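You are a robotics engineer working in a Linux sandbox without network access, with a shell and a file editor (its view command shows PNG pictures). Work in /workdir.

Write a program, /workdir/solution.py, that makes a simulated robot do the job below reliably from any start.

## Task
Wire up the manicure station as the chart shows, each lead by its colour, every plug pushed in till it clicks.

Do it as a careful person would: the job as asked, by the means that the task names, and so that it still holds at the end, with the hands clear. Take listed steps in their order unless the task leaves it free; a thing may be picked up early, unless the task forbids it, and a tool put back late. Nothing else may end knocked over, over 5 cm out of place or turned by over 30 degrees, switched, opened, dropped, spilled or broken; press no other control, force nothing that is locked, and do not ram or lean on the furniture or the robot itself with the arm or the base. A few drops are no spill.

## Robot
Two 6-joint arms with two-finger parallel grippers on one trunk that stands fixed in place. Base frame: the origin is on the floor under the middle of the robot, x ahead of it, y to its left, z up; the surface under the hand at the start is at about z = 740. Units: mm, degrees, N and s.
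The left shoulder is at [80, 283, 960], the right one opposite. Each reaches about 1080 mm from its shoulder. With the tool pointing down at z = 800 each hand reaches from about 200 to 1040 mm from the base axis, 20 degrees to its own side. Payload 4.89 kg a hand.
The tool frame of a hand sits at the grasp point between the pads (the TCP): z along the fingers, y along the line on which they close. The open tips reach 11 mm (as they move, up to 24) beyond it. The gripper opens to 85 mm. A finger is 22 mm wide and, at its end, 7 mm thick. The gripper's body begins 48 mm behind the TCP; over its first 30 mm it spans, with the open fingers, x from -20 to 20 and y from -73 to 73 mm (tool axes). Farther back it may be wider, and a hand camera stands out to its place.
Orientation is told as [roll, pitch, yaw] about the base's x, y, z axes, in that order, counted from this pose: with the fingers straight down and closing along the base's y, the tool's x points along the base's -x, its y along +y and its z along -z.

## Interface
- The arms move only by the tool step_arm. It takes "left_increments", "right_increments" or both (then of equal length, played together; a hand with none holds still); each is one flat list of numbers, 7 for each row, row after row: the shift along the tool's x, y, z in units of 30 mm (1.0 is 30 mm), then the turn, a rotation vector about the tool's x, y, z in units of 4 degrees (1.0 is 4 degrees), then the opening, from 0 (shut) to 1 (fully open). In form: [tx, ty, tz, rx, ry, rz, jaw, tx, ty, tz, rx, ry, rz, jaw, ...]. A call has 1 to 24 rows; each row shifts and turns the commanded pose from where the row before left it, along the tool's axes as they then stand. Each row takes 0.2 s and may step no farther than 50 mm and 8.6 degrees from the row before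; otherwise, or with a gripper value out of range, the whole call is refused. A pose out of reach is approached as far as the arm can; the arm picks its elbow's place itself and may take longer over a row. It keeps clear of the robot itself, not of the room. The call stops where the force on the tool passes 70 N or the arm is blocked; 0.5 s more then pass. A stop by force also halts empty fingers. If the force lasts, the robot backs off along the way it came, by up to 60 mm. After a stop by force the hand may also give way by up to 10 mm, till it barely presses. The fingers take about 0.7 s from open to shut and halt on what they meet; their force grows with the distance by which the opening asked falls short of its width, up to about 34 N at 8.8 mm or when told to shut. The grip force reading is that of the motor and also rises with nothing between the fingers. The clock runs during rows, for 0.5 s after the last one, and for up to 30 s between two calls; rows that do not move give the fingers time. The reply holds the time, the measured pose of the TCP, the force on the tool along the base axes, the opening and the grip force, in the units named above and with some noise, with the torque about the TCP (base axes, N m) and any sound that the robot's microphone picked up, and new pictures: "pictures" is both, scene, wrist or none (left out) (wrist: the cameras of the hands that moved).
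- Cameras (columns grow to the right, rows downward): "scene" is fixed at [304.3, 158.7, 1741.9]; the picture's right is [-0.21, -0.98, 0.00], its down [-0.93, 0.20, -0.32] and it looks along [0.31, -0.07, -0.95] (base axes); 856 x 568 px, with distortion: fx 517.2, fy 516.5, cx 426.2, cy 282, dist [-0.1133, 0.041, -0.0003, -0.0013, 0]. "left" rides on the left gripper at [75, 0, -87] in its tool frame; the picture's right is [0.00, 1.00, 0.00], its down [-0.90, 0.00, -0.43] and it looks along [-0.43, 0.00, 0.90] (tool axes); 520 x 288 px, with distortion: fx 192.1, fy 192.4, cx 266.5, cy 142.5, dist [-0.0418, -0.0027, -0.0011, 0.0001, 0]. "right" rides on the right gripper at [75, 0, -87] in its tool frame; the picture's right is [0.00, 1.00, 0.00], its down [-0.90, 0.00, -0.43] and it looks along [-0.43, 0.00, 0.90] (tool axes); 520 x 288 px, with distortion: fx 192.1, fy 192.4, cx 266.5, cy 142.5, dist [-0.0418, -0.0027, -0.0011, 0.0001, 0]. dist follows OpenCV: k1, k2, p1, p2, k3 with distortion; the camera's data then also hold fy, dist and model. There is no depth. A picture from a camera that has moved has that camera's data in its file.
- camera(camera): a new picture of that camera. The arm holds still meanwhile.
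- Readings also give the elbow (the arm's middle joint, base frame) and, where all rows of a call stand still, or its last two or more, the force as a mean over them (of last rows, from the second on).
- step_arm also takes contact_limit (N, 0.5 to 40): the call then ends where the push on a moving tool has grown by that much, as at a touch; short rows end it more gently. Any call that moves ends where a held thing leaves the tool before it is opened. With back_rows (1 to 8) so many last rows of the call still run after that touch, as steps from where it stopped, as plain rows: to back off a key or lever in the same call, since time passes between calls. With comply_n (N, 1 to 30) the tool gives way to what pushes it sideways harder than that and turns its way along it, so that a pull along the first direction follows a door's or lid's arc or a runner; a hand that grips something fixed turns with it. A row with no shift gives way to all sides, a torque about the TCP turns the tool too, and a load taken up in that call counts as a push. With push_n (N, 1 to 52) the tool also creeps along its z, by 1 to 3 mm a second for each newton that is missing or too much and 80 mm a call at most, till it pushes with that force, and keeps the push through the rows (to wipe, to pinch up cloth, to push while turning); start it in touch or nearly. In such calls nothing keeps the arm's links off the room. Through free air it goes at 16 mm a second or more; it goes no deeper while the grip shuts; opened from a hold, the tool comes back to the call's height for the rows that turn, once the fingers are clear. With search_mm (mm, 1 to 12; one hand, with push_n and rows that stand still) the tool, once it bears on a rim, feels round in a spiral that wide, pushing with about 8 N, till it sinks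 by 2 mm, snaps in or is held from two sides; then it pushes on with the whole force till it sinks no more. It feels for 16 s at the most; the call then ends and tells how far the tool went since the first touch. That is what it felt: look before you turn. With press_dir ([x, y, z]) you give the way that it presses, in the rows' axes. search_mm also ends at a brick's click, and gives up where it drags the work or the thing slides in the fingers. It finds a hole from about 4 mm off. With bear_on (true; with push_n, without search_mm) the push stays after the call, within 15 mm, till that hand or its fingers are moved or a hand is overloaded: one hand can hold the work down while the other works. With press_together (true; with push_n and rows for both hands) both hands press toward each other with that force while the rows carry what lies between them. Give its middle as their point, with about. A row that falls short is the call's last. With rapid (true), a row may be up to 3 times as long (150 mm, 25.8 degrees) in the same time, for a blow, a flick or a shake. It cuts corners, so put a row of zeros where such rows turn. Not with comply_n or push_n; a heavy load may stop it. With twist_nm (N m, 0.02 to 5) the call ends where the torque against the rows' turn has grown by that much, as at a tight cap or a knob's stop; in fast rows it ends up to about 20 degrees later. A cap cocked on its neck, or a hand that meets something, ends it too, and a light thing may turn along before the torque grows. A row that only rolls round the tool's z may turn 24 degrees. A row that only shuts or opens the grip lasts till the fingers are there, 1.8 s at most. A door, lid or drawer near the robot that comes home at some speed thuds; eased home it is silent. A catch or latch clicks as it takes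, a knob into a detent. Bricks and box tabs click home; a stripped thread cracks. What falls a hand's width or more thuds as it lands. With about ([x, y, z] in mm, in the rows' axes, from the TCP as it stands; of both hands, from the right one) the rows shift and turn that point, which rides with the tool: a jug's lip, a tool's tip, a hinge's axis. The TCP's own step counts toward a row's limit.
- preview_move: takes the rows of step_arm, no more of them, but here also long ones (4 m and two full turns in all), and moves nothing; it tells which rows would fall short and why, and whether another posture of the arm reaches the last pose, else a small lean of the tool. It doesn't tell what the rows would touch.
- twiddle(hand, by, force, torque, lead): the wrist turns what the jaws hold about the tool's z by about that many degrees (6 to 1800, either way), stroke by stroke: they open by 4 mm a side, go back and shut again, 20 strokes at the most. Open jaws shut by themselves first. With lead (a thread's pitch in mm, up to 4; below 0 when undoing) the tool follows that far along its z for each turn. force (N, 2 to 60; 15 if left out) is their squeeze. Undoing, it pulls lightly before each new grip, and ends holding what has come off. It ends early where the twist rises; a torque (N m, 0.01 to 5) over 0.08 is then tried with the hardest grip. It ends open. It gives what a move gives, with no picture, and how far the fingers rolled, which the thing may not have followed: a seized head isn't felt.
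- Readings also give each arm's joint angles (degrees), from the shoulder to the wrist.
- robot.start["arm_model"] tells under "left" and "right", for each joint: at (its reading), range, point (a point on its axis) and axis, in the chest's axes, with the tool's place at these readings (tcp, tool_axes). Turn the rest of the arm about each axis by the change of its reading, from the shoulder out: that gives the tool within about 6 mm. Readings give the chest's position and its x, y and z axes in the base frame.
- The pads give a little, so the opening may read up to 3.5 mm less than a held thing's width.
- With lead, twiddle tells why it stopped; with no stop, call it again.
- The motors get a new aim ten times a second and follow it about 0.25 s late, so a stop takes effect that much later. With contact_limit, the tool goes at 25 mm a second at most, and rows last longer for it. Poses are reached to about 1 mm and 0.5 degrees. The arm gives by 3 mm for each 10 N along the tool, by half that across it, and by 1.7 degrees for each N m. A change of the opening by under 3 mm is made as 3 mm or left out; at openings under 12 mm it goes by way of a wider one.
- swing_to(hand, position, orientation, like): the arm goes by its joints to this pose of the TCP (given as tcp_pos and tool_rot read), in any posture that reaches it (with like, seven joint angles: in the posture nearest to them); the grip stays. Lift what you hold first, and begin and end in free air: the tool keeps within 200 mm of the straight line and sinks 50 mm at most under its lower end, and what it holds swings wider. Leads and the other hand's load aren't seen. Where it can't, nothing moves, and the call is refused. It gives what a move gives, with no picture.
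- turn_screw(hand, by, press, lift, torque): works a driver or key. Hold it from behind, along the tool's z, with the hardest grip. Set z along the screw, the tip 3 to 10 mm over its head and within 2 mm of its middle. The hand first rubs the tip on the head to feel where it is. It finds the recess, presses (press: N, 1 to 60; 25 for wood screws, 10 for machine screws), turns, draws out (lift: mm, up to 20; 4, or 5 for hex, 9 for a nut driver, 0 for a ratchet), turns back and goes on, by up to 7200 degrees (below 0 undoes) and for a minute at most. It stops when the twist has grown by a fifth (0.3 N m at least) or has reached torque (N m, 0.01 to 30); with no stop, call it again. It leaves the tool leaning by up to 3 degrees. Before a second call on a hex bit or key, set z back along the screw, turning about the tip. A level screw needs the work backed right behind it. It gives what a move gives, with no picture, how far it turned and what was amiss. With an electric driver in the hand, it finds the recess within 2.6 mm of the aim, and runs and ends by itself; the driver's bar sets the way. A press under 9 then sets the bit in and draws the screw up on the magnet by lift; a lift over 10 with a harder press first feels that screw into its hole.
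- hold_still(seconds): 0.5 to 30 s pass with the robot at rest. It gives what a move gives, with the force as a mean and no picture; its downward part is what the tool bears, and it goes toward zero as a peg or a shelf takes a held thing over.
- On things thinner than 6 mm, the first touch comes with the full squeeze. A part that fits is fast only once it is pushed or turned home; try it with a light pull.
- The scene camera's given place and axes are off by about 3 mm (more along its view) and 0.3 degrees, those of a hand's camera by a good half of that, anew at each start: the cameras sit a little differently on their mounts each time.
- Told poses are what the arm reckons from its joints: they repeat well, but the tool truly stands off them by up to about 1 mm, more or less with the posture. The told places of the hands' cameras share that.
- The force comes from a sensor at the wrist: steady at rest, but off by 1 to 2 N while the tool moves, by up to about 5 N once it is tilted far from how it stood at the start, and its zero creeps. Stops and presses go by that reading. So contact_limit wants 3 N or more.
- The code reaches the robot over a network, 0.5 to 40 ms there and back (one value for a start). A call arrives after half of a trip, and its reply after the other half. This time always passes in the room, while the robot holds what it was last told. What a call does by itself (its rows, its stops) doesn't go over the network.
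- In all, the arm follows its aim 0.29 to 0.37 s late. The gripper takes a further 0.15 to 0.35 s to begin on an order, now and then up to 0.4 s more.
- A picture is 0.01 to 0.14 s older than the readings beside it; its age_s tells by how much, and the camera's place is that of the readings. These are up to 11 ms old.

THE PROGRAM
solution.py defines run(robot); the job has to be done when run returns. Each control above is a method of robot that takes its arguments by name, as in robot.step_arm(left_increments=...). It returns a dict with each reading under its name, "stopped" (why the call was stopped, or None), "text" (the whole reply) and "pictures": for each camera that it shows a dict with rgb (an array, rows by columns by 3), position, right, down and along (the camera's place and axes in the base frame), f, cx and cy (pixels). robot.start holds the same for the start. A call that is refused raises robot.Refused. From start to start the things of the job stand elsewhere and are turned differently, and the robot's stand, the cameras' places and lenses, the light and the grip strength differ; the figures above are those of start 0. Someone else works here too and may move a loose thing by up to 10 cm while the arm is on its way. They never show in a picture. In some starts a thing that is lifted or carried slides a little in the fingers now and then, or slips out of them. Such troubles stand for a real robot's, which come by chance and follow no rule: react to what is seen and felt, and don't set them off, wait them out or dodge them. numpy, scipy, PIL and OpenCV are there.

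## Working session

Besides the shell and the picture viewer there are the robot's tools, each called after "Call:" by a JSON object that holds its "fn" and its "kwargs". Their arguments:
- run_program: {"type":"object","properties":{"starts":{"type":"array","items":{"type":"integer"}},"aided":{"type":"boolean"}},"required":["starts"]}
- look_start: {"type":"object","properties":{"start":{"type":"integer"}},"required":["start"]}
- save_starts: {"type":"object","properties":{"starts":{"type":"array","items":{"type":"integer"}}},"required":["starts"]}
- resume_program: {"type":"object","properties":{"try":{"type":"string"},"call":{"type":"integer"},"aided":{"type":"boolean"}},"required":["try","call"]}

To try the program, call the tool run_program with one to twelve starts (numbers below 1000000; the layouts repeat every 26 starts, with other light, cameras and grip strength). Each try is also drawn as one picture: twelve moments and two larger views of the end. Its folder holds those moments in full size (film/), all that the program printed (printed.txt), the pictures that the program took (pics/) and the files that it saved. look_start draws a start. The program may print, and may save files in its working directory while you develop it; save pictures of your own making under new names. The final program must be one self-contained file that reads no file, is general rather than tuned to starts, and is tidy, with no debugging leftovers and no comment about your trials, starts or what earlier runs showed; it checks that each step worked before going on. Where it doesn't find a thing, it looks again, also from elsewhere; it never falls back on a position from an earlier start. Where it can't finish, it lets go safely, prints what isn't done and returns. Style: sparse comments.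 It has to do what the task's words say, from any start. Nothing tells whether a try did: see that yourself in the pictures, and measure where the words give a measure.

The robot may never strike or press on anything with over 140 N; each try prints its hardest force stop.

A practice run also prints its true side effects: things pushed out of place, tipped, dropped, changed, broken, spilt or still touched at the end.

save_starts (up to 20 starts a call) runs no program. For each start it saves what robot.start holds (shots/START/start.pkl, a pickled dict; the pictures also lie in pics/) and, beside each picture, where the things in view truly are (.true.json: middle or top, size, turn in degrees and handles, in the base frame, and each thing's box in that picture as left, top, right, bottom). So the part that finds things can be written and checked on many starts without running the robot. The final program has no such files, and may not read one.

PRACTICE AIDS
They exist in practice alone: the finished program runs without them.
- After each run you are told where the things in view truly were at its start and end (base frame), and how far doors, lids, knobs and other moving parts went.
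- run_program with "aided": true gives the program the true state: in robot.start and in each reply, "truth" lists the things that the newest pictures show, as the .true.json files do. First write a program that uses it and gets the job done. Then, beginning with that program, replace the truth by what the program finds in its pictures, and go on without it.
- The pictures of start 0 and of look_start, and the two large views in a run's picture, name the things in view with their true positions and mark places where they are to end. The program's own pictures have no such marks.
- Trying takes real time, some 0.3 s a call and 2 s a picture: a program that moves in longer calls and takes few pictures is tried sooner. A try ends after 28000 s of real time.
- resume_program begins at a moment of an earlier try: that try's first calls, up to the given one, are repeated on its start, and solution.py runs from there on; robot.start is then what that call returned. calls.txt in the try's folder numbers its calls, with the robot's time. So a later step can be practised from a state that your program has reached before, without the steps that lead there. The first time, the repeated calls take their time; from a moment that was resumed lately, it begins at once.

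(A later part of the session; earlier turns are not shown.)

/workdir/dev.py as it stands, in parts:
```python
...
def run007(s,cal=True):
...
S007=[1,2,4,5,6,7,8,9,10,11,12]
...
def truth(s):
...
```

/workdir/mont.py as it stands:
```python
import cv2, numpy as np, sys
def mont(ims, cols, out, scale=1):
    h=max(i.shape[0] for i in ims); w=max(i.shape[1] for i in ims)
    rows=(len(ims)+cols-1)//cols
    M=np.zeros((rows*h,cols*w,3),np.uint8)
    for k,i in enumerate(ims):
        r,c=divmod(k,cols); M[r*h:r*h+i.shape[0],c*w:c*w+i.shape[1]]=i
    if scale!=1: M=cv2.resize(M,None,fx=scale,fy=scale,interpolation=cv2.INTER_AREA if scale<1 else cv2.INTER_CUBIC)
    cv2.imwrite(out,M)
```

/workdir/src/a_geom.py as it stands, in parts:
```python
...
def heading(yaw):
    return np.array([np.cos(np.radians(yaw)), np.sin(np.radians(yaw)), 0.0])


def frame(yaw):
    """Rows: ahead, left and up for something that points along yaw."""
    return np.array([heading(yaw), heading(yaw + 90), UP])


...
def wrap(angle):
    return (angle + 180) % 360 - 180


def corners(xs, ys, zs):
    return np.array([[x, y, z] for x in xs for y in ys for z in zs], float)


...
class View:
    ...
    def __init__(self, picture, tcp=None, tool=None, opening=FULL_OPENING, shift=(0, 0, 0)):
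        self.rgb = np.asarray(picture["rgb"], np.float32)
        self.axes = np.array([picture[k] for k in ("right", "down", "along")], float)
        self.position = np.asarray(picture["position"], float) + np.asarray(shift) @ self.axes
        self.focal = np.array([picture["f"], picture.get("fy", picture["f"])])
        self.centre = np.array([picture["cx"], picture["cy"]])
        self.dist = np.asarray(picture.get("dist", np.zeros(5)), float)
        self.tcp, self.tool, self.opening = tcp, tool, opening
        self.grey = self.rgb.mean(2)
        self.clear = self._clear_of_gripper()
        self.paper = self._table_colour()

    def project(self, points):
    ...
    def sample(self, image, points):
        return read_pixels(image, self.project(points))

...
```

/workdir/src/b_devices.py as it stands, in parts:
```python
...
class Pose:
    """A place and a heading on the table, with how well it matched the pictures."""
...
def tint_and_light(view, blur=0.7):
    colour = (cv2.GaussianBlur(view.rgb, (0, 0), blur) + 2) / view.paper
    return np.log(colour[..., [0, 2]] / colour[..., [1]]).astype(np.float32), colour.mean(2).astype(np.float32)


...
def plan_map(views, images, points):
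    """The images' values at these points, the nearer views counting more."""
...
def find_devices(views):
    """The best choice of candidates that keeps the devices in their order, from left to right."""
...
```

View /workdir/v/a.png

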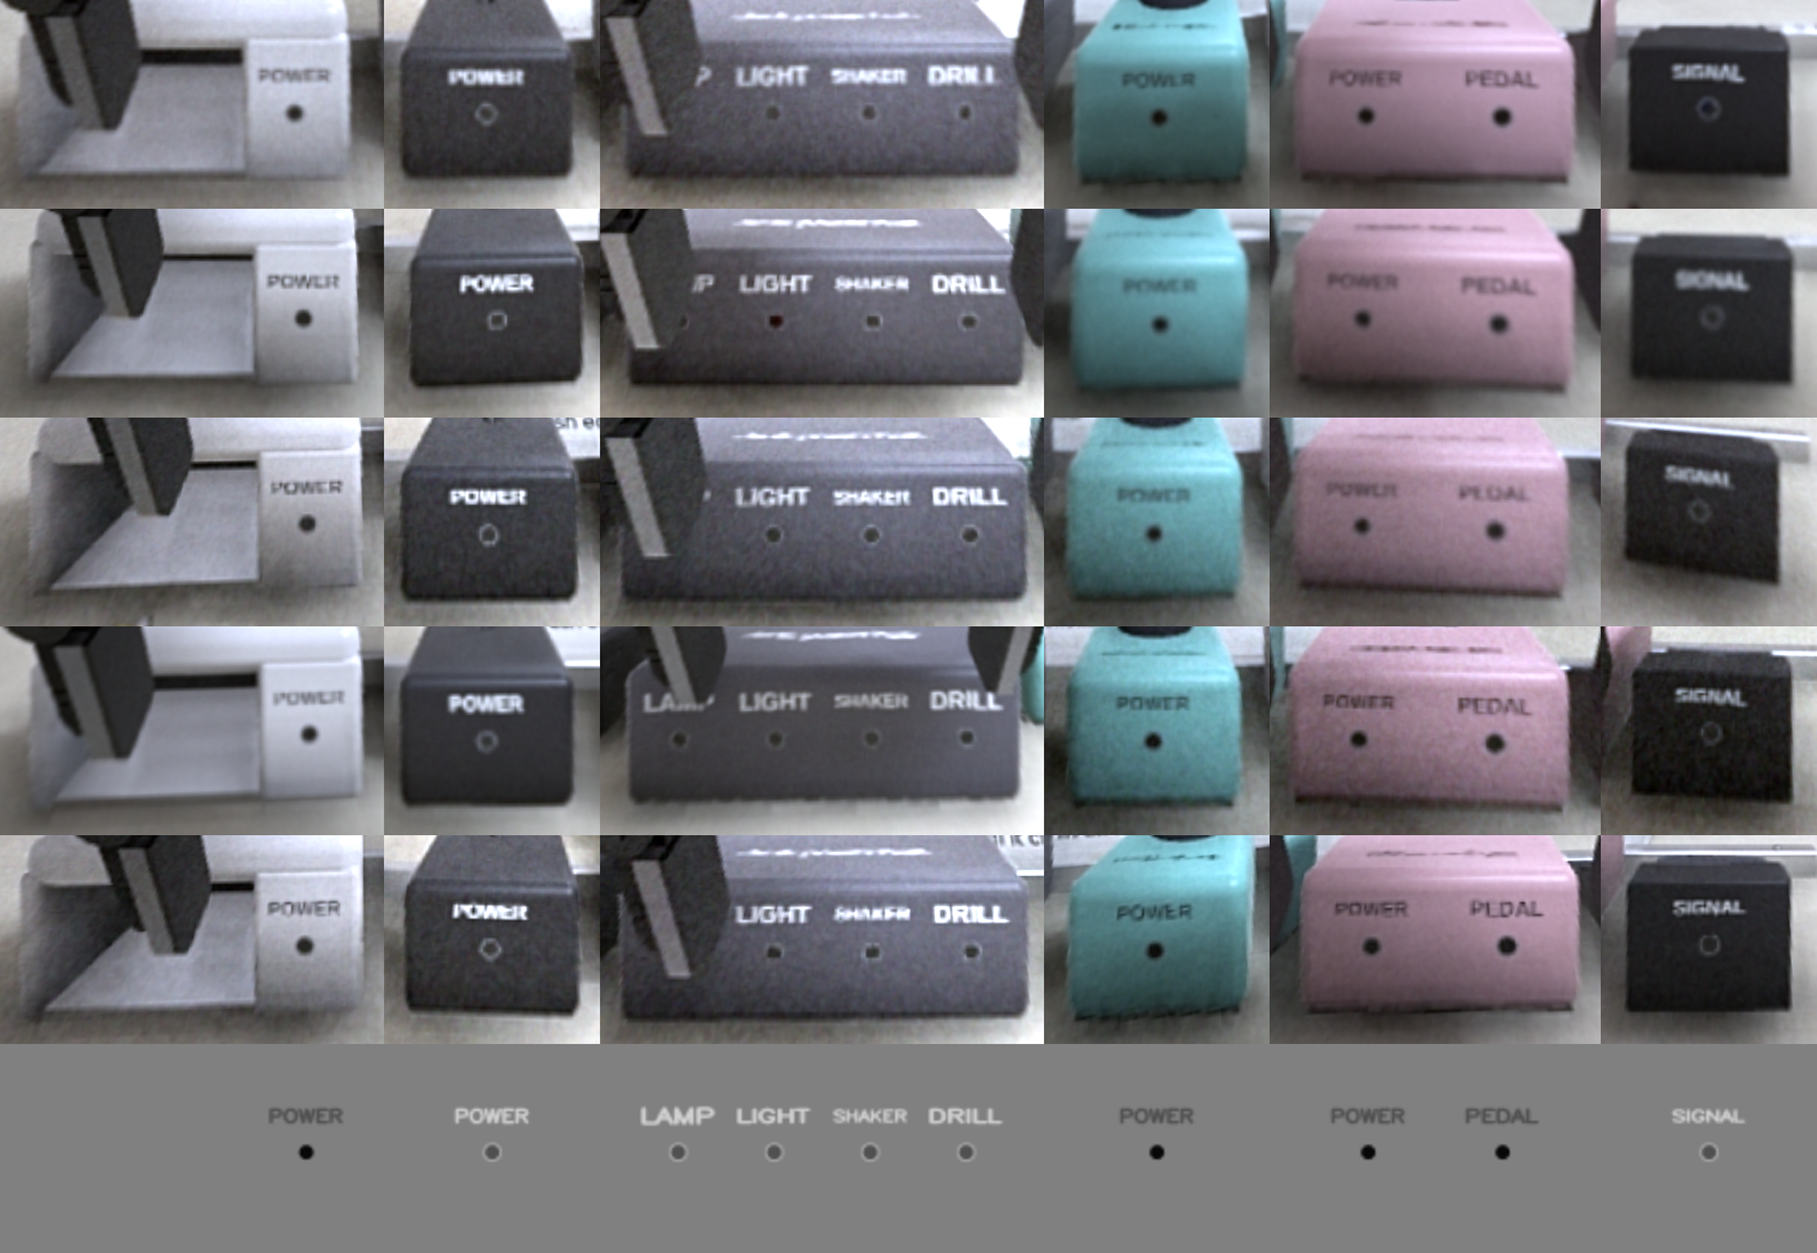

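```bash
cd /workdir && cat > src/c_faces.py <<'E'
WINDOW_ASIDE = np.arange(18.0, -18.5, -1)
WINDOW_UP = np.arange(51.0, 19.5, -1)


def lead_likeness(view, colour):
    """How far each pixel's tint goes from the table's toward this lead's: about 1 on the lead."""
    tint, _ = tint_and_light(view, 0.6)
    aim = np.array(LEAD_TINTS[colour], np.float32)
    size = np.linalg.norm(aim)
    along = tint @ aim / size ** 2
    across = np.abs(tint @ np.array([-aim[1], aim[0]], np.float32)) / size ** 2
    return np.clip(along - 2.5 * np.maximum(across - 0.1 - 0.15 * along, 0), 0, 1).astype(np.float32)


def free_of_leads(view):
    leads = np.max([lead_likeness(view, colour) for colour in LEAD_TINTS], 0) > 0.5
    return view.clear * ~ndimage.binary_dilation(ndimage.binary_opening(leads), iterations=2)


def socket_pattern(label, dark):
    """A socket under its label as it shows on a dark or a light front."""
    fine = 4
    canvas = np.zeros((len(WINDOW_UP) * fine, len(WINDOW_ASIDE) * fine), np.float32)
    text = np.zeros((80, 400), np.uint8)
    cv2.putText(text, label, (10, 60), cv2.FONT_HERSHEY_SIMPLEX, 1.8, 1, 7)
    text = text[ndimage.find_objects(text)[0]].astype(np.float32)
    width, height = 122, 2 * round(min(7.5, 34 / len(label)) * fine / 2)
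    top, left = int((WINDOW_UP[0] + 0.5 - LABEL_HEIGHT) * fine) - height // 2, (canvas.shape[1] - width) // 2
    canvas[top:top + height, left:left + width] = cv2.resize(text, (width, height), interpolation=cv2.INTER_AREA)
    canvas *= 1.0 if dark else -0.5
    rows, columns = np.indices(canvas.shape) / fine + 0.5 / fine - 0.5
    radius = np.hypot(rows - (WINDOW_UP[0] + TABLE - SOCKET_Z), columns - WINDOW_ASIDE[0])
    canvas[radius < 4.0] = 0.6 if dark else 0.0
    canvas[radius < 3.2] = -0.5 if dark else -1.2
    pattern = cv2.resize(canvas, None, fx=1 / fine, fy=1 / fine, interpolation=cv2.INTER_AREA)
    return cv2.GaussianBlur(pattern, (0, 0), 0.8)


def peak_offset(values, index):
    if not 0 < index < len(values) - 1:
        return 0.0
    before, top, after = values[index - 1:index + 2]
    return float(np.clip(0.5 * (before - after) / min(before - 2 * top + after, -1e-9), -0.5, 0.5))


def match_front(views, kind, guess, ahead, aside):
    """Slide a front's labels and sockets over the pictures, up to so far ahead and aside."""
    aheads, asides = np.arange(-ahead, ahead + 0.5), np.arange(aside, -aside - 0.5, -1)
    strip_aside = np.arange(aside + WINDOW_ASIDE[0], -aside - WINDOW_ASIDE[0] - 0.5, -1)
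    grid = np.stack(np.broadcast_arrays(aheads[:, None, None], strip_aside, WINDOW_UP[:, None]), -1)
    both, in_picture, in_pattern = np.zeros((3, len(aheads), len(asides)))
    whole = 0
    for view in views:
        usable = free_of_leads(view)
        shade = np.log(view.grey + 3)
        shade -= cv2.GaussianBlur(shade * usable, (0, 0), 8) / (cv2.GaussianBlur(usable, (0, 0), 8) + 1e-3)
        for offset, label in kind.sockets:
            pattern = socket_pattern(label, kind.light[1] < 1)
            points = guess.at(grid + [0, offset, 0])
            seen, image = view.sample(usable, points), view.sample(shade, points)

            def total(strips, kernel=np.ones_like(pattern)):
                return np.array([cv2.matchTemplate(strip, kernel, cv2.TM_CCORR)[0] for strip in strips])

            count, image_sum, pattern_sum = total(seen) + 1e-3, total(seen * image), total(seen, pattern)
            both += total(seen * image, pattern) - image_sum * pattern_sum / count
            in_picture += total(seen * image ** 2) - image_sum ** 2 / count
            in_pattern += total(seen, pattern ** 2) - pattern_sum ** 2 / count
            whole = max(whole, pattern.var() * pattern.size)
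    scores = both / np.sqrt(np.maximum(in_picture, 0.5) * np.maximum(in_pattern, 0.5 * whole))
    i, j = np.unravel_index(scores.argmax(), scores.shape)
    shift = [aheads[i] + peak_offset(scores[:, j], i), asides[j] - peak_offset(scores[i], j), 0]
    return Pose(guess.at(shift), guess.yaw, float(scores[i, j]))


def turn_front(views, kind, pose, span):
    """Turn a front about its sockets till its lower edge shows sharpest."""
    pivot = np.array([0, np.mean([offset for offset, _ in kind.sockets]), 0])
    strip = np.stack(np.broadcast_arrays(0, np.arange(-kind.width / 2 + 5, kind.width / 2 - 4),
                                         np.arange(-7, 8, 0.5)[:, None]), -1)
    yaws = pose.yaw + np.arange(-span, span + 0.5)
    poses = [Pose(pose.at(pivot) - pivot @ frame(yaw), yaw, pose.score) for yaw in yaws]
    sharpness = np.zeros(len(yaws))
    for view in views:
        usable, shade = free_of_leads(view), np.log(view.rgb + 3)
        for i, turned in enumerate(poses):
            points = turned.at(strip)
            seen = view.sample(usable, points).min(0)
            steps = np.einsum("rck,c->rk", np.diff(view.sample(shade, points), axis=0), seen) / len(seen)
            sharpness[i] += (steps ** 2).sum()
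    i = sharpness.argmax()
    yaw = yaws[i] + peak_offset(sharpness, i)
    return Pose(pose.at(pivot) - pivot @ frame(yaw), float(yaw), pose.score)


def fit_front(views, kind, guess, reach=16, span=14):
    pose = match_front(views, kind, guess, reach, reach)
    for turn in (span, 3):
        pose = match_front(views, kind, turn_front(views, kind, pose, turn), 4, 4)
    return pose
E
cat > t2.py <<'E'
from dev import *
import time
names=list(KINDS)
for s in S007:
    V=run007(s); vs=V['left'][:3]+V['right'][:3]; d=find_devices(vs); row=[]
    T={t['name']:((np.array(t['centre'])-heading(t['yaw']+90)*55).round(1)[:2].tolist(),t['yaw']+90) for t in truth(s) if 'plug' not in t['name']}
    print(s)
    for n,v in zip(names,[V['left'][6],V['left'][5],V['left'][3],V['right'][4],V['right'][5],V['right'][6]]):
        t=time.time(); p=fit_front([v],KINDS[n],d[n]); t=time.time()-t; q=fit_front(vs,KINDS[n],d[n])
        f=lambda p:f"{p.place[0]:7.1f} {p.place[1]:7.1f} {p.yaw:5.1f} s{p.score:.2f}"
        print('  ',n[:5],f(d[n]),'|',f(q),'|',f(p),[x for k,x in T.items() if n in k] or '')
print(t)
E
python t2.py
```

```text
1
   curin   975.0   328.0  -3.0 s0.60 |   967.4   312.3  -8.4 s0.12 |   979.2   331.4  -5.9 s0.81 
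   ring    852.0   241.0   3.0 s0.65 |   848.4   242.4  -0.5 s0.74 |   845.3   244.7   0.1 s0.76 [([850.0, 245.0], 0.0)]
   power   858.0    88.0   0.0 s0.68 |   847.5    88.8  -0.1 s0.75 |   847.3    90.0  -0.3 s0.84 
   polis   846.0   -65.0   6.0 s0.73 |   840.1   -63.8   2.4 s0.66 |   838.6   -63.2   3.8 s0.93 
   drill   831.0  -188.0   3.0 s0.91 |   826.2  -187.5   3.6 s0.62 |   826.5  -188.1   3.3 s0.92 [([829.1, -187.9], 3.0)]
   foot    834.0  -299.0 -18.0 s0.71 |   834.6  -300.9  -8.3 s0.74 |   835.4  -302.3  -8.6 s0.81 
2
   curin   753.0   430.0   0.0 s0.80 |   748.6   433.9  -0.7 s0.71 |   747.7   435.0  -0.1 s0.92 
   ring    753.0   292.0   0.0 s0.67 |   748.0   293.8  -0.2 s0.79 |   746.5   294.6   0.6 s0.80 [([750.0, 295.0], 0.0)]
   power   753.0   139.0   0.0 s0.69 |   748.7   139.2   0.3 s0.75 |   748.0   139.6   0.4 s0.85 
   polis   732.0   -11.0  -6.0 s0.69 |   726.4   -11.5  -4.0 s0.61 |   724.2   -11.7  -5.6 s0.93 [([727.3, -11.3], -6.0)]
   drill   747.0  -149.0   3.0 s0.89 |   742.7  -147.9   2.1 s0.57 |   739.7  -148.2   2.7 s0.93 
   foot    747.0  -269.0   0.0 s0.72 |   748.5  -267.4  -2.9 s0.73 |   745.1  -268.5  -1.9 s0.84 
4
   curin   735.0   337.0   0.0 s0.83 |   733.4   337.7  -0.5 s0.75 |   733.0   338.3  -0.6 s0.91 [([734.0, 338.0], 0.0)]
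   ring    753.0   196.0  -3.0 s0.78 |   749.3   193.6   0.1 s0.80 |   748.6   194.4  -0.0 s0.82 
   power   753.0    40.0   0.0 s0.78 |   749.3    38.8   0.0 s0.76 |   748.7    39.2  -0.1 s0.85 
   polis   747.0  -110.0   0.0 s0.74 |   740.0  -111.8   0.7 s0.65 |   740.2  -111.3   3.2 s0.94 
   drill   741.0  -248.0   3.0 s0.96 |   735.7  -245.7   0.5 s0.68 |   736.3  -245.9   2.0 s0.90 
   foot    750.0  -371.0   3.0 s0.80 |   749.0  -370.9   0.2 s0.70 |   748.4  -372.4   0.3 s0.82 [([750.0, -372.0], 0.0)]
5
   curin   846.0   391.0   0.0 s0.82 |   843.9   392.4  -1.3 s0.62 |   842.7   394.4  -0.1 s0.94 
   ring    849.0   241.0   3.0 s0.67 |   845.7   240.8  -1.0 s0.79 |   847.0   244.3  -0.0 s0.82 
   power   855.0    88.0   0.0 s0.74 |   846.5    87.6   0.0 s0.77 |   847.1    89.0  -0.1 s0.84 
   polis   822.0   -68.0   0.0 s0.74 |   813.5   -66.5  -1.7 s0.63 |   814.8   -65.2  -1.6 s0.92 [([817.0, -65.1], -2.0)]
   drill   837.0  -194.0   3.0 s0.95 |   833.3  -193.4   2.1 s0.58 |   834.3  -192.7   2.2 s0.94 [([836.0, -192.9], 2.0)]
   foot    837.0  -326.0  -3.0 s0.70 |   836.4  -324.6  -2.3 s0.70 |   837.3  -324.3  -2.5 s0.82 
6
   curin   753.0   382.0   0.0 s0.82 |   749.8   384.7  -1.2 s0.66 |   748.9   384.9  -0.8 s0.94 [([750.0, 385.0], 0.0)]
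   ring    750.0   244.0  -3.0 s0.73 |   748.7   243.7  -0.0 s0.70 |   748.0   244.5   0.1 s0.80 
   power   741.0    88.0  -3.0 s0.66 |   737.8    86.4  -1.5 s0.74 |   738.2    87.0  -1.5 s0.88 
   polis   750.0   -71.0  -6.0 s0.70 |   746.7   -69.1  -3.2 s0.57 |   745.7   -69.1  -2.7 s0.92 
   drill   741.0  -194.0  -3.0 s0.92 |   739.1  -192.5  -4.0 s0.61 |   737.7  -192.3  -2.8 s0.92 [([740.1, -191.2], -4.0)]
   foot    747.0  -323.0   3.0 s0.61 |   747.7  -322.4   0.4 s0.73 |   747.4  -323.0  -0.2 s0.83 
7
   curin   879.0   340.0  -3.0 s0.85 |   877.5   338.9  -0.7 s0.63 |   876.8   340.0  -0.8 s0.91 [([879.0, 340.0], -1.0)]
   ring    906.0   193.0   0.0 s0.88 |   897.9   192.9  -0.2 s0.78 |   897.7   194.6   0.3 s0.77 
   power   906.0    40.0   0.0 s0.81 |   897.9    38.7   0.2 s0.76 |   898.0    39.4   0.0 s0.85 
   polis   897.0  -119.0   0.0 s0.76 |   891.4  -117.8   0.6 s0.59 |   889.9  -117.8   2.1 s0.93 
   drill   900.0  -248.0   3.0 s0.83 |   898.4  -245.2   0.3 s0.56 |   896.5  -244.9  -0.2 s0.93 
   foot    876.0  -383.0  12.0 s0.63 |   885.5  -379.3   0.5 s0.63 |   883.9  -379.4  -0.1 s0.82 [([887.0, -380.0], 0.0)]
8
   curin   852.0   283.0   0.0 s0.77 |   850.4   284.8  -2.6 s0.79 |   848.3   285.0  -1.2 s0.93 
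   ring    852.0   142.0   3.0 s0.78 |   847.6   144.4   0.3 s0.77 |   846.5   144.4   0.4 s0.83 
   power   843.0   -14.0   0.0 s0.84 |   833.0   -14.8   0.2 s0.75 |   833.8   -15.2  -0.3 s0.88 
   polis   834.0  -167.0   0.0 s0.80 |   825.2  -167.1   1.0 s0.64 |   825.8  -167.8   0.2 s0.95 
   drill   834.0  -290.0   3.0 s0.97 |   830.7  -288.8   0.6 s0.56 |   830.3  -289.0   1.4 s0.94 [([833.0, -289.0], 1.0)]
   foot    831.0  -425.0   0.0 s0.75 |   826.3  -423.7  -3.2 s0.64 |   826.2  -424.8  -2.3 s0.83 
9
   curin   750.0   286.0  -3.0 s0.79 |   748.5   284.0  -1.1 s0.68 |   746.9   285.1  -0.9 s0.92 
   ring    753.0   142.0   0.0 s0.74 |   747.6   143.7   0.1 s0.82 |   746.5   144.7   0.0 s0.84 [([750.0, 145.0], 0.0)]
   power   711.0   -14.0  -3.0 s0.82 |   708.0   -14.9  -2.5 s0.75 |   707.7   -14.5  -2.5 s0.85 
   polis   753.0  -167.0   0.0 s0.73 |   747.6  -165.8   0.2 s0.65 |   746.5  -165.3   0.2 s0.94 
   drill   753.0  -299.0   3.0 s0.83 |   747.2  -295.2   0.3 s0.57 |   746.3  -295.1   0.3 s0.93 [([750.0, -295.0], 0.0)]
   foot    738.0  -407.0   3.0 s0.71 |   738.6  -407.1  -0.0 s0.69 |   738.0  -407.5  -1.1 s0.78 
10
   curin   900.0   334.0   0.0 s0.77 |   896.5   333.7  -0.2 s0.68 |   899.3   334.9  -0.9 s0.92 
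   ring    903.0   190.0   3.0 s0.80 |   895.4   191.6  -0.3 s0.67 |   898.7   194.1   0.2 s0.70 
   power   885.0    31.0   0.0 s0.91 |   878.0    32.5  -0.1 s0.74 |   881.4    33.0  -0.7 s0.83 
   polis   867.0  -128.0  12.0 s0.80 |   862.6  -127.4   9.3 s0.70 |   864.5  -127.2   9.9 s0.94 [([866.8, -127.6], 10.0)]
   drill   879.0  -248.0  -3.0 s0.87 |   875.6  -246.6  -0.4 s0.68 |   876.9  -247.3   1.4 s0.91 
   foot    870.0  -362.0   3.0 s0.67 |   871.8  -363.0   1.1 s0.74 |   873.0  -364.3  -0.8 s0.84 [([876.0, -364.0], -1.0)]
11
   curin   774.0   289.0   9.0 s0.84 |   773.4   288.0   9.2 s0.54 |   772.8   289.3   9.9 s0.92 
   ring    801.0   142.0   3.0 s0.80 |   797.3   144.1  -1.3 s0.73 |   797.8   145.4   0.1 s0.77 
   power   777.0   -14.0  -3.0 s0.75 |   772.3   -11.7  -3.9 s0.74 |   773.3   -11.3  -4.0 s0.88 
   polis   798.0  -167.0   0.0 s0.77 |   792.6  -160.3  -5.2 s0.64 |   790.6  -161.1  -4.0 s0.94 [([794.2, -160.2], -5.0)]
   drill   798.0  -293.0   3.0 s0.97 |   795.8  -292.2   3.4 s0.58 |   793.7  -292.9   4.2 s0.94 [([798.1, -291.9], 3.0)]
   foot    780.0  -422.0   0.0 s0.89 |   775.9  -423.0   1.1 s0.71 |   774.3  -423.6   0.8 s0.84 
12
   curin   792.0   394.0  -3.0 s0.84 |   788.0   395.1  -2.3 s0.83 |   787.8   394.7  -1.8 s0.94 
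   ring    804.0   244.0   3.0 s0.83 |   798.7   244.7  -0.3 s0.85 |   798.4   244.7   0.3 s0.76 
   power   807.0    91.0   0.0 s0.90 |   799.6    90.5   0.1 s0.79 |   799.0    89.8   0.6 s0.86 
   polis   786.0   -71.0 -15.0 s0.74 |   781.2   -68.8 -11.4 s0.65 |   779.9   -69.8 -11.2 s0.93 
   drill   792.0  -203.0  -3.0 s0.92 |   790.1  -203.6  -2.0 s0.61 |   788.3  -204.5  -1.9 s0.93 [([789.1, -204.1], -3.0)]
   foot    783.0  -332.0   0.0 s0.80 |   782.1  -331.7   0.8 s0.72 |   781.3  -332.1   0.5 s0.81 
0.22219395637512207
```

```bash
cd /workdir && sed -i 's/self.centre = np.array(\[picture\["cx"\], picture\["cy"\]\])/self.centre = np.array([picture["cx"], picture["cy"]]) - 0.5/' src/a_geom.py && cat > t2.py <<'E'
from dev import *
import time
names=list(KINDS); E=[]
for s in S007:
    V=run007(s); vs=V['left'][:3]+V['right'][:3]; d=find_devices(vs); row=[]
    T={t['name']:np.append((np.array(t['centre'])-heading(t['yaw']+90)*55).round(1)[:2],t['yaw']+90) for t in truth(s) if 'plug' not in t['name']}
    for n,v in zip(names,[V['left'][6],V['left'][5],V['left'][3],V['right'][4],V['right'][5],V['right'][6]]):
        t=[x for k,x in T.items() if n in k]
        if not t: continue
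        p=fit_front([v],KINDS[n],d[n]);  q=fit_front(vs,KINDS[n],d[n])
        e=lambda p:(np.append(p.place[:2],p.yaw)-t[0]).round(1)
        E.append((n,s,e(q),e(p)))
for r in sorted(E,key=lambda r:r[0]): print(*r)
print(np.mean([r[2] for r in E],0),np.std([r[2] for r in E],0),np.mean([r[3] for r in E],0),np.std([r[3] for r in E],0))
E
python t2.py; grep -v '^ *$' runs/006_start0/printed.txt | grep -E "pre|s=|plug" | cut -c1-150 | sed -n '1,75p' | awk 'NR%3==0'
```

```text
curing lamp 4 [ 0.2  0.4 -0.6] [-0.6  0.5 -0.6]
curing lamp 6 [ 0.8  0.4 -1.2] [-0.3  0.1 -0.8]
curing lamp 7 [-0.3 -0.2  0.1] [-1.9  0.2  0.2]
drill unit 1 [-1.8  0.9  0.6] [-2.2 -0.1  0.3]
drill unit 5 [-1.7  0.1  0.2] [-1.4  0.4  0.2]
drill unit 6 [-0.2 -0.8  0. ] [-2.  -0.9  1.2]
drill unit 8 [-1.2  0.8 -0.4] [-2.3  0.1  0.4]
drill unit 9 [-2.1  0.4  0.2] [-3.4  0.1  0.3]
drill unit 11 [-1.3  0.2  0.4] [-3.9 -0.8  1.3]
drill unit 12 [1.9 1.  1. ] [-0.4 -0.2  1.1]
foot pedal 4 [-0.2  1.6  0.3] [-1.3 -0.2  0.3]
foot pedal 7 [-0.1  1.1  1. ] [-2.7  0.8  1. ]
foot pedal 10 [-2.9  1.5  2. ] [-2.6 -0.1  0.2]
polish shaker 2 [-0.2  0.4  1.9] [-2.7 -0.2  0.3]
polish shaker 5 [-2.6 -0.7  0.2] [-1.9  0.1  0.5]
polish shaker 10 [-3.   0.8 -0.7] [-2.   0.5 -0.1]
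polish shaker 11 [-0.6  0.4 -0.1] [-3.2 -0.7  1. ]
ring light 1 [-0.4 -1.4 -0.4] [-4.3 -0.1  0.1]
ring light 2 [-1.2 -0.5 -0.2] [-3.  -0.2  0.6]
ring light 9 [-1.6 -0.6  0. ] [-3.  -0.1 -0. ]
[-0.925  0.29   0.215] [1.21978482 0.7751774  0.77735127] [-2.255 -0.04   0.375] [1.06652473 0.41761226 0.53840041]
    yellow plug [565.0, 361.0, 746.0] 12.0 90
    green plug [575.0, -42.0, 746.0] -6.0 90
    blue plug [651.0, -172.0, 787.0] -9.0 90
    purple plug [593.0, 213.0, 746.0] 20.0 90
    yellow plug [582.0, 283.0, 746.0] 12.0 90
    red plug [676.0, 44.0, 746.0] -6.0 90
    blue plug [639.0, -250.0, 746.0] -5.0 90
2 s=-0.2 t 11.9 p [ 684.  -208.9  788.3] cmd-p [-0.9 -0.5  0.4] rot [-0.1, -15.0, -5.9] f [-0.8  0.3 -0.3] tq [-0.04, -0.09, 0.01] w 12.8 gf 33.4 stop
5 s=1.5 t 14.5 p [ 685.7 -209.   789.6] cmd-p [ 0.4 -0.7 -0.9] rot [0.0, -15.0, -5.9] f [-5.5  1.6  1.7] tq [-0.06, -0.11, 0.03] w 12.8 gf 33.5 stop N
8 s=5.2 t 17.1 p [ 689.4 -209.3  789.8] cmd-p [-0.3 -0.7 -1.1] rot [0.0, -15.3, -5.8] f [-1.6  2.1  2.2] tq [0.01, -0.23, 0.09] w 13.2 gf 34.1 stop No
11 s=9.6 t 19.8 p [ 693.8 -209.7  790. ] cmd-p [-0.7 -0.7 -1.3] rot [0.0, -15.2, -5.9] f [-2.6  1.9  2.6] tq [-0.02, -0.21, 0.07] w 13.2 gf 33.7 stop 
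14 s=14.0 t 22.4 p [ 698.2 -210.   789.9] cmd-p [ 0.9 -1.1 -1.2] rot [0.0, -15.1, -5.9] f [-6.1  1.9  5.2] tq [0.0, -0.17, 0.03] w 13.2 gf 34.2 stop N
17 s=18.2 t 25.0 p [ 702.4 -210.3  790.1] cmd-p [ 2.6 -1.4 -1.4] rot [-0.1, -14.8, -6.0] f [-11.    2.1   5.6] tq [-0.04, -0.1, -0.06] w 13.2 gf 34.1 
20 s=23.8 t 27.6 p [ 707.8 -212.   789.8] cmd-p [ 3.2 -0.3 -1.1] rot [-0.3, -14.4, -5.8] f [-12.   -0.9   4.6] tq [-0.09, 0.1, 0.04] w 13.2 gf 34.4 st
23 s=27.3 t 30.2 p [ 711.2 -213.1  789.6] cmd-p [ 5.8  0.1 -0.9] rot [-0.4, -14.0, -5.6] f [-19.9  -2.3   6.1] tq [-0.12, 0.33, 0.15] w 13.2 gf 33.7 s
26 s=29.6 t 32.9 p [ 713.3 -215.   790.1] cmd-p [ 9.6  1.4 -1.4] rot [-0.7, -13.3, -5.4] f [-31.7  -7.4   9.6] tq [-0.2, 0.53, 0.21] w 13.2 gf 33.9 st
29 s=35.0 t 35.5 p [ 718.5 -217.4  788.9] cmd-p [10.4  3.2 -0.2] rot [-1.1, -13.4, -4.9] f [-35.  -12.1   7. ] tq [-0.35, 0.45, 0.46] w 13.2 gf 33.9 s
32 s=40.8 t 38.2 p [ 724.2 -218.2  788.2] cmd-p [10.7  3.4  0.5] rot [-1.0, -13.4, -4.9] f [-34.5 -12.7   7.8] tq [-0.24, 0.5, 0.5] w 13.6 gf 33.9 sto
35 s=46.5 t 40.8 p [ 729.8 -219.8  787.6] cmd-p [11.   4.3  1.1] rot [-1.1, -13.2, -5.1] f [-35.3 -14.3   6. ] tq [-0.29, 0.45, 0.4] w 13.6 gf 33.7 st
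38 s=50.1 t 43.4 p [ 733.3 -221.4  787.7] cmd-p [13.5  5.3  1. ] rot [-1.2, -12.8, -4.8] f [-42.4 -18.1   7.7] tq [-0.26, 0.68, 0.61] w 13.6 gf 33.7 s
    purple plug [593.0, 213.0, 746.0] 20.0 90
    yellow plug [582.0, 283.0, 746.0] 12.0 90
    red plug [676.0, 44.0, 746.0] -6.0 90
    blue plug [640.0, -250.0, 746.0] -3.0 90
more s=51.3 t 47.8 p [ 734.3 -222.7  787.7] cmd-p [19.5  5.9  1. ] rot [-1.3, -12.1, -4.6] f [-61.5 -20.5  10.8] tq [-0.27, 0.83, 0.71] w 13.6 gf 33.9
```

```bash
cd /workdir && cat > src/d_plugs.py <<'E'
PLUG_HALF = 6.5
BODY_HALF = 14.0
PLUG_Z = TABLE + PLUG_HALF
PINS = {"purple": 10.0, "yellow": 10.0, "green": 10.0, "red": 10.0, "blue": 30.0}
BODY = corners((-BODY_HALF, BODY_HALF), (-6.2, 6.2), (-6.2, 6.2))
SLEEVE = np.vstack([corners((-BODY_HALF,), (-3, 3), (-3, 3)), corners((-BODY_HALF - 11,), (-2, 2), (-2, 2))])


def distance_outside(pixels, outline):
    """Signed distance from each pixel to the convex hull of the outline points."""
    hull = outline[cv2.convexHull(outline.astype(np.float32), returnPoints=False)[:, 0]]
    edges = np.roll(hull, -1, 0) - hull
    normals = np.stack([edges[:, 1], -edges[:, 0]], 1) / (np.linalg.norm(edges, axis=1, keepdims=True) + 1e-9)
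    return (pixels @ normals.T - (hull * normals).sum(1)).max(1)


class Silhouette:
    """One lead's colour in one picture, round a place where its plug may be."""

    def __init__(self, view, colour, place):
        self.view = view
        own = lead_likeness(view, colour)
        others = np.max([lead_likeness(view, other) for other in LEAD_TINTS if other != colour], 0)
        self.scale = view.focal[0] / np.linalg.norm(place - view.position)
        rows, columns = np.indices(own.shape)
        pixels = np.stack([columns, rows], -1).astype(float)
        ring = place + np.array([heading(yaw) * 36 + UP * z for yaw in range(0, 360, 30) for z in (-7, 7)])
        near = (distance_outside(pixels.reshape(-1, 2), view.project(ring)) < 0).reshape(own.shape)
        near &= (view.clear > 0) & ~ndimage.binary_dilation(others > np.maximum(own, 0.4))
        self.pixels = pixels[near]
        level = np.percentile(own[near], 93) if near.any() else 1.0
        self.values = np.clip((own[near] / max(level, 0.5) - 0.15) / 0.7, 0, 1)

    def misfit(self, place_points):
        outside = np.minimum(*(distance_outside(self.pixels, self.view.project(place_points(part)))
                               for part in (BODY, SLEEVE)))
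        return np.clip(0.5 - outside / 3, 0, 1) - self.values


def fit_plug(views, colour, place):
    """Fit a plug lying on the table; its pose is the middle of its body and the way its pin points."""
    shapes = [shape for shape in (Silhouette(view, colour, place) for view in views) if shape.values.sum() > 15]
    shapes = sorted(shapes, key=lambda shape: -shape.values.sum())[:2]
    if not shapes:
        return None

    def misfit(guess):
        pose = Pose(np.array([guess[0], guess[1], PLUG_Z]), guess[2])
        return np.concatenate([shape.misfit(pose.at) for shape in shapes])

    axis = min(range(0, 180, 15), key=lambda yaw: (misfit([*place[:2], yaw]) ** 2).sum())
    fits = [optimize.least_squares(lambda step: misfit(step + start), np.ones(3), diff_step=0.1, max_nfev=25)
            for start in ([*place[:2] - 1, axis + turn] for turn in (0, 180))]
    turn = int(fits[1].cost < fits[0].cost)
    x, y, yaw = fits[turn].x + [*place[:2] - 1, axis + 180 * turn]
    area = sum(shape.values.sum() for shape in shapes)
    pose = Pose(np.array([x, y, PLUG_Z]), wrap(yaw), 1 - 2 * fits[turn].cost / area)
    pose.margin = 2 * abs(fits[0].cost - fits[1].cost) / area
    return pose


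def find_plugs(views, colour, back, middle=None, reach=70):
    """The plugs of a colour that lie on the table before x = back, or within reach of a place."""
    cell = 2.0
    if middle is None:
        xs, ys = np.arange(330, back, cell), np.arange(-650, 650, cell)
    else:
        xs, ys = (np.arange(middle[i] - reach, middle[i] + reach, cell) for i in (0, 1))
    plane = np.stack(np.broadcast_arrays(xs[:, None], ys[None, :], PLUG_Z), -1)
    mass = cv2.GaussianBlur(plan_map(views, [lead_likeness(view, colour) for view in views], plane), (0, 0), 2.5)
    peaks = np.argwhere((mass == ndimage.maximum_filter(mass, 15)) & (mass > 0.42))
    peaks = sorted(peaks, key=lambda peak: -mass[tuple(peak)])[:5]
    found = []
    for pose in (fit_plug(views, colour, plane[tuple(peak)]) for peak in peaks):
        if pose and pose.score > 0.5 and all(np.linalg.norm(pose.place - other.place) > 12 for other in found):
            found.append(pose)
    return sorted(found, key=lambda pose: -pose.score)
E
cat > t2.py <<'E'
from dev import *
import time
E=[]
for s in S007:
    V=run007(s); vs=V['left'][:3]+V['right'][:3]
    T=[(t['name'].split()[0],np.array(t['centre']),t['yaw']+90) for t in truth(s) if 'plug' in t['name']]
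    back=min(np.array(t['centre'])[0] for t in truth(s) if 'plug' not in t['name'])-30
    t0=time.time(); out=[]
    for c in LEAD_TINTS:
        for p in find_plugs(vs,c,back):
            m=[(np.linalg.norm((P-p.place)[:2]),P,y) for n,P,y in T if n==c]
            if not m or min(m,key=lambda r:r[0])[0]>30: out.append(f'{c[0]}?{p.place[:2].round()} s{p.score:.2f}'); continue
            _,P,y=min(m,key=lambda r:r[0]); P=P-heading(y)*(PINS[c]-10)/2; e=frame(y)@(p.place-P)
            E.append([*e[:2],wrap(p.yaw-y)]); out.append(f'{c[0]} {e[0]:.0f},{e[1]:.0f},{wrap(p.yaw-y):.0f} s{p.score:.2f}/{p.margin:.2f}')
    print(s,len(out),round(time.time()-t0,1),' | '.join(out))
print(np.median(E,0),np.std(E,0))
E
python t2.py
```

```text
1 10 3.7 p -1,2,1 s0.90/0.08 | p -1,1,0 s0.89/0.08 | y -0,1,2 s0.89/0.11 | y -0,1,0 s0.87/0.11 | g -1,1,-1 s0.86/0.08 | g -1,1,-2 s0.85/0.07 | r -2,0,-1 s0.87/0.06 | r -0,1,-0 s0.87/0.07 | b -2,2,-4 s0.89/0.08 | b -2,2,-3 s0.88/0.09
2 10 3.4 p -1,-2,3 s0.88/0.09 | p 0,-1,1 s0.87/0.09 | y 0,-2,1 s0.91/0.13 | y -0,-3,2 s0.89/0.12 | g -1,-2,2 s0.88/0.11 | g 1,-1,1 s0.82/0.09 | r 0,-1,2 s0.85/0.07 | r 0,-0,3 s0.83/0.08 | b 1,-1,-1 s0.90/0.12 | b 1,-1,-3 s0.89/0.11
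4 10 3.3 p 0,2,-0 s0.89/0.13 | p 1,1,0 s0.88/0.12 | y 0,-0,2 s0.89/0.09 | y 0,-1,2 s0.89/0.10 | g 1,1,2 s0.92/0.11 | g -0,0,-1 s0.88/0.09 | r -0,1,-2 s0.89/0.12 | r 0,0,2 s0.85/0.10 | b -1,1,-2 s0.90/0.09 | b -1,1,-2 s0.89/0.10
5 10 3.1 p -1,-1,0 s0.93/0.11 | p -2,-3,2 s0.89/0.11 | y -1,-1,2 s0.93/0.06 | y -1,-1,3 s0.89/0.05 | g -1,-2,2 s0.89/0.09 | g -1,-2,3 s0.87/0.09 | r -2,-1,1 s0.89/0.04 | r -1,-1,3 s0.88/0.03 | b -1,-1,1 s0.92/0.07 | b -1,-1,2 s0.92/0.06
6 10 3.2 p 1,-1,2 s0.88/0.10 | p 0,0,-1 s0.84/0.09 | y -0,-0,1 s0.91/0.07 | y -1,-0,2 s0.90/0.09 | g 1,-0,-3 s0.82/0.07 | g -0,-0,-3 s0.79/0.07 | r 0,0,-2 s0.83/0.09 | r -0,0,-3 s0.80/0.06 | b -1,1,-3 s0.87/0.11 | b -0,-0,1 s0.85/0.12
7 10 3.1 p 0,-1,2 s0.91/0.09 | p -1,-1,2 s0.90/0.07 | y -1,-2,5 s0.90/0.05 | y -1,-0,3 s0.88/0.04 | g -3,-2,1 s0.89/0.03 | g -0,-0,-1 s0.88/0.04 | r 0,-0,2 s0.89/0.09 | r -1,-0,0 s0.88/0.07 | b -1,1,-2 s0.87/0.10 | b -1,1,-4 s0.87/0.09
8 10 3.5 p -0,1,3 s0.91/0.07 | p -1,1,4 s0.91/0.08 | y -1,1,0 s0.90/0.10 | y -1,2,-2 s0.90/0.09 | g -2,3,-5 s0.85/0.08 | g -2,4,-5 s0.85/0.08 | r -1,0,2 s0.90/0.08 | r -1,0,3 s0.89/0.08 | b -1,0,-1 s0.89/0.07 | b -2,1,-3 s0.86/0.05
9 10 3.9 p -2,-1,2 s0.89/0.10 | p -1,-0,1 s0.87/0.10 | y -2,-2,1 s0.92/0.12 | y -2,-3,1 s0.90/0.12 | g -0,0,-1 s0.85/0.11 | g -0,-1,-0 s0.85/0.10 | r -1,0,0 s0.86/0.11 | r -0,-1,1 s0.85/0.11 | b -2,0,-0 s0.89/0.13 | b -1,1,-2 s0.89/0.13
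10 10 3.9 p -2,0,-3 s0.90/0.07 | p -3,-0,1 s0.82/0.02 | y -2,-3,1 s0.85/0.08 | y -2,-4,3 s0.84/0.08 | g -3,1,-3 s0.87/0.10 | g -3,-0,4 s0.77/0.06 | r -3,1,-3 s0.87/0.08 | r -3,-1,3 s0.81/0.06 | b -2,-0,-2 s0.89/0.08 | b -3,0,-3 s0.88/0.08
11 10 3.7 p -0,2,-2 s0.88/0.13 | p 0,-0,-0 s0.74/0.08 | y -2,-1,2 s0.83/0.05 | y -1,-0,0 s0.81/0.06 | g -1,3,-3 s0.87/0.08 | g -1,3,-4 s0.86/0.09 | r -0,2,-2 s0.89/0.13 | r -0,1,-0 s0.89/0.13 | b -0,1,-1 s0.87/0.13 | b -0,1,-0 s0.86/0.12
12 10 3.8 p -1,2,-0 s0.90/0.11 | p -0,1,0 s0.86/0.10 | y -1,1,1 s0.88/0.07 | y -1,1,2 s0.87/0.08 | g 0,0,1 s0.86/0.10 | g 1,1,0 s0.86/0.10 | r -1,1,1 s0.91/0.13 | r -1,1,0 s0.90/0.15 | b 1,-0,-4 s0.88/0.11 | b 1,-0,-2 s0.88/0.12
[-0.83714581  0.03932098  0.32992484] [1.05759259 1.30258732 2.19699895]
```

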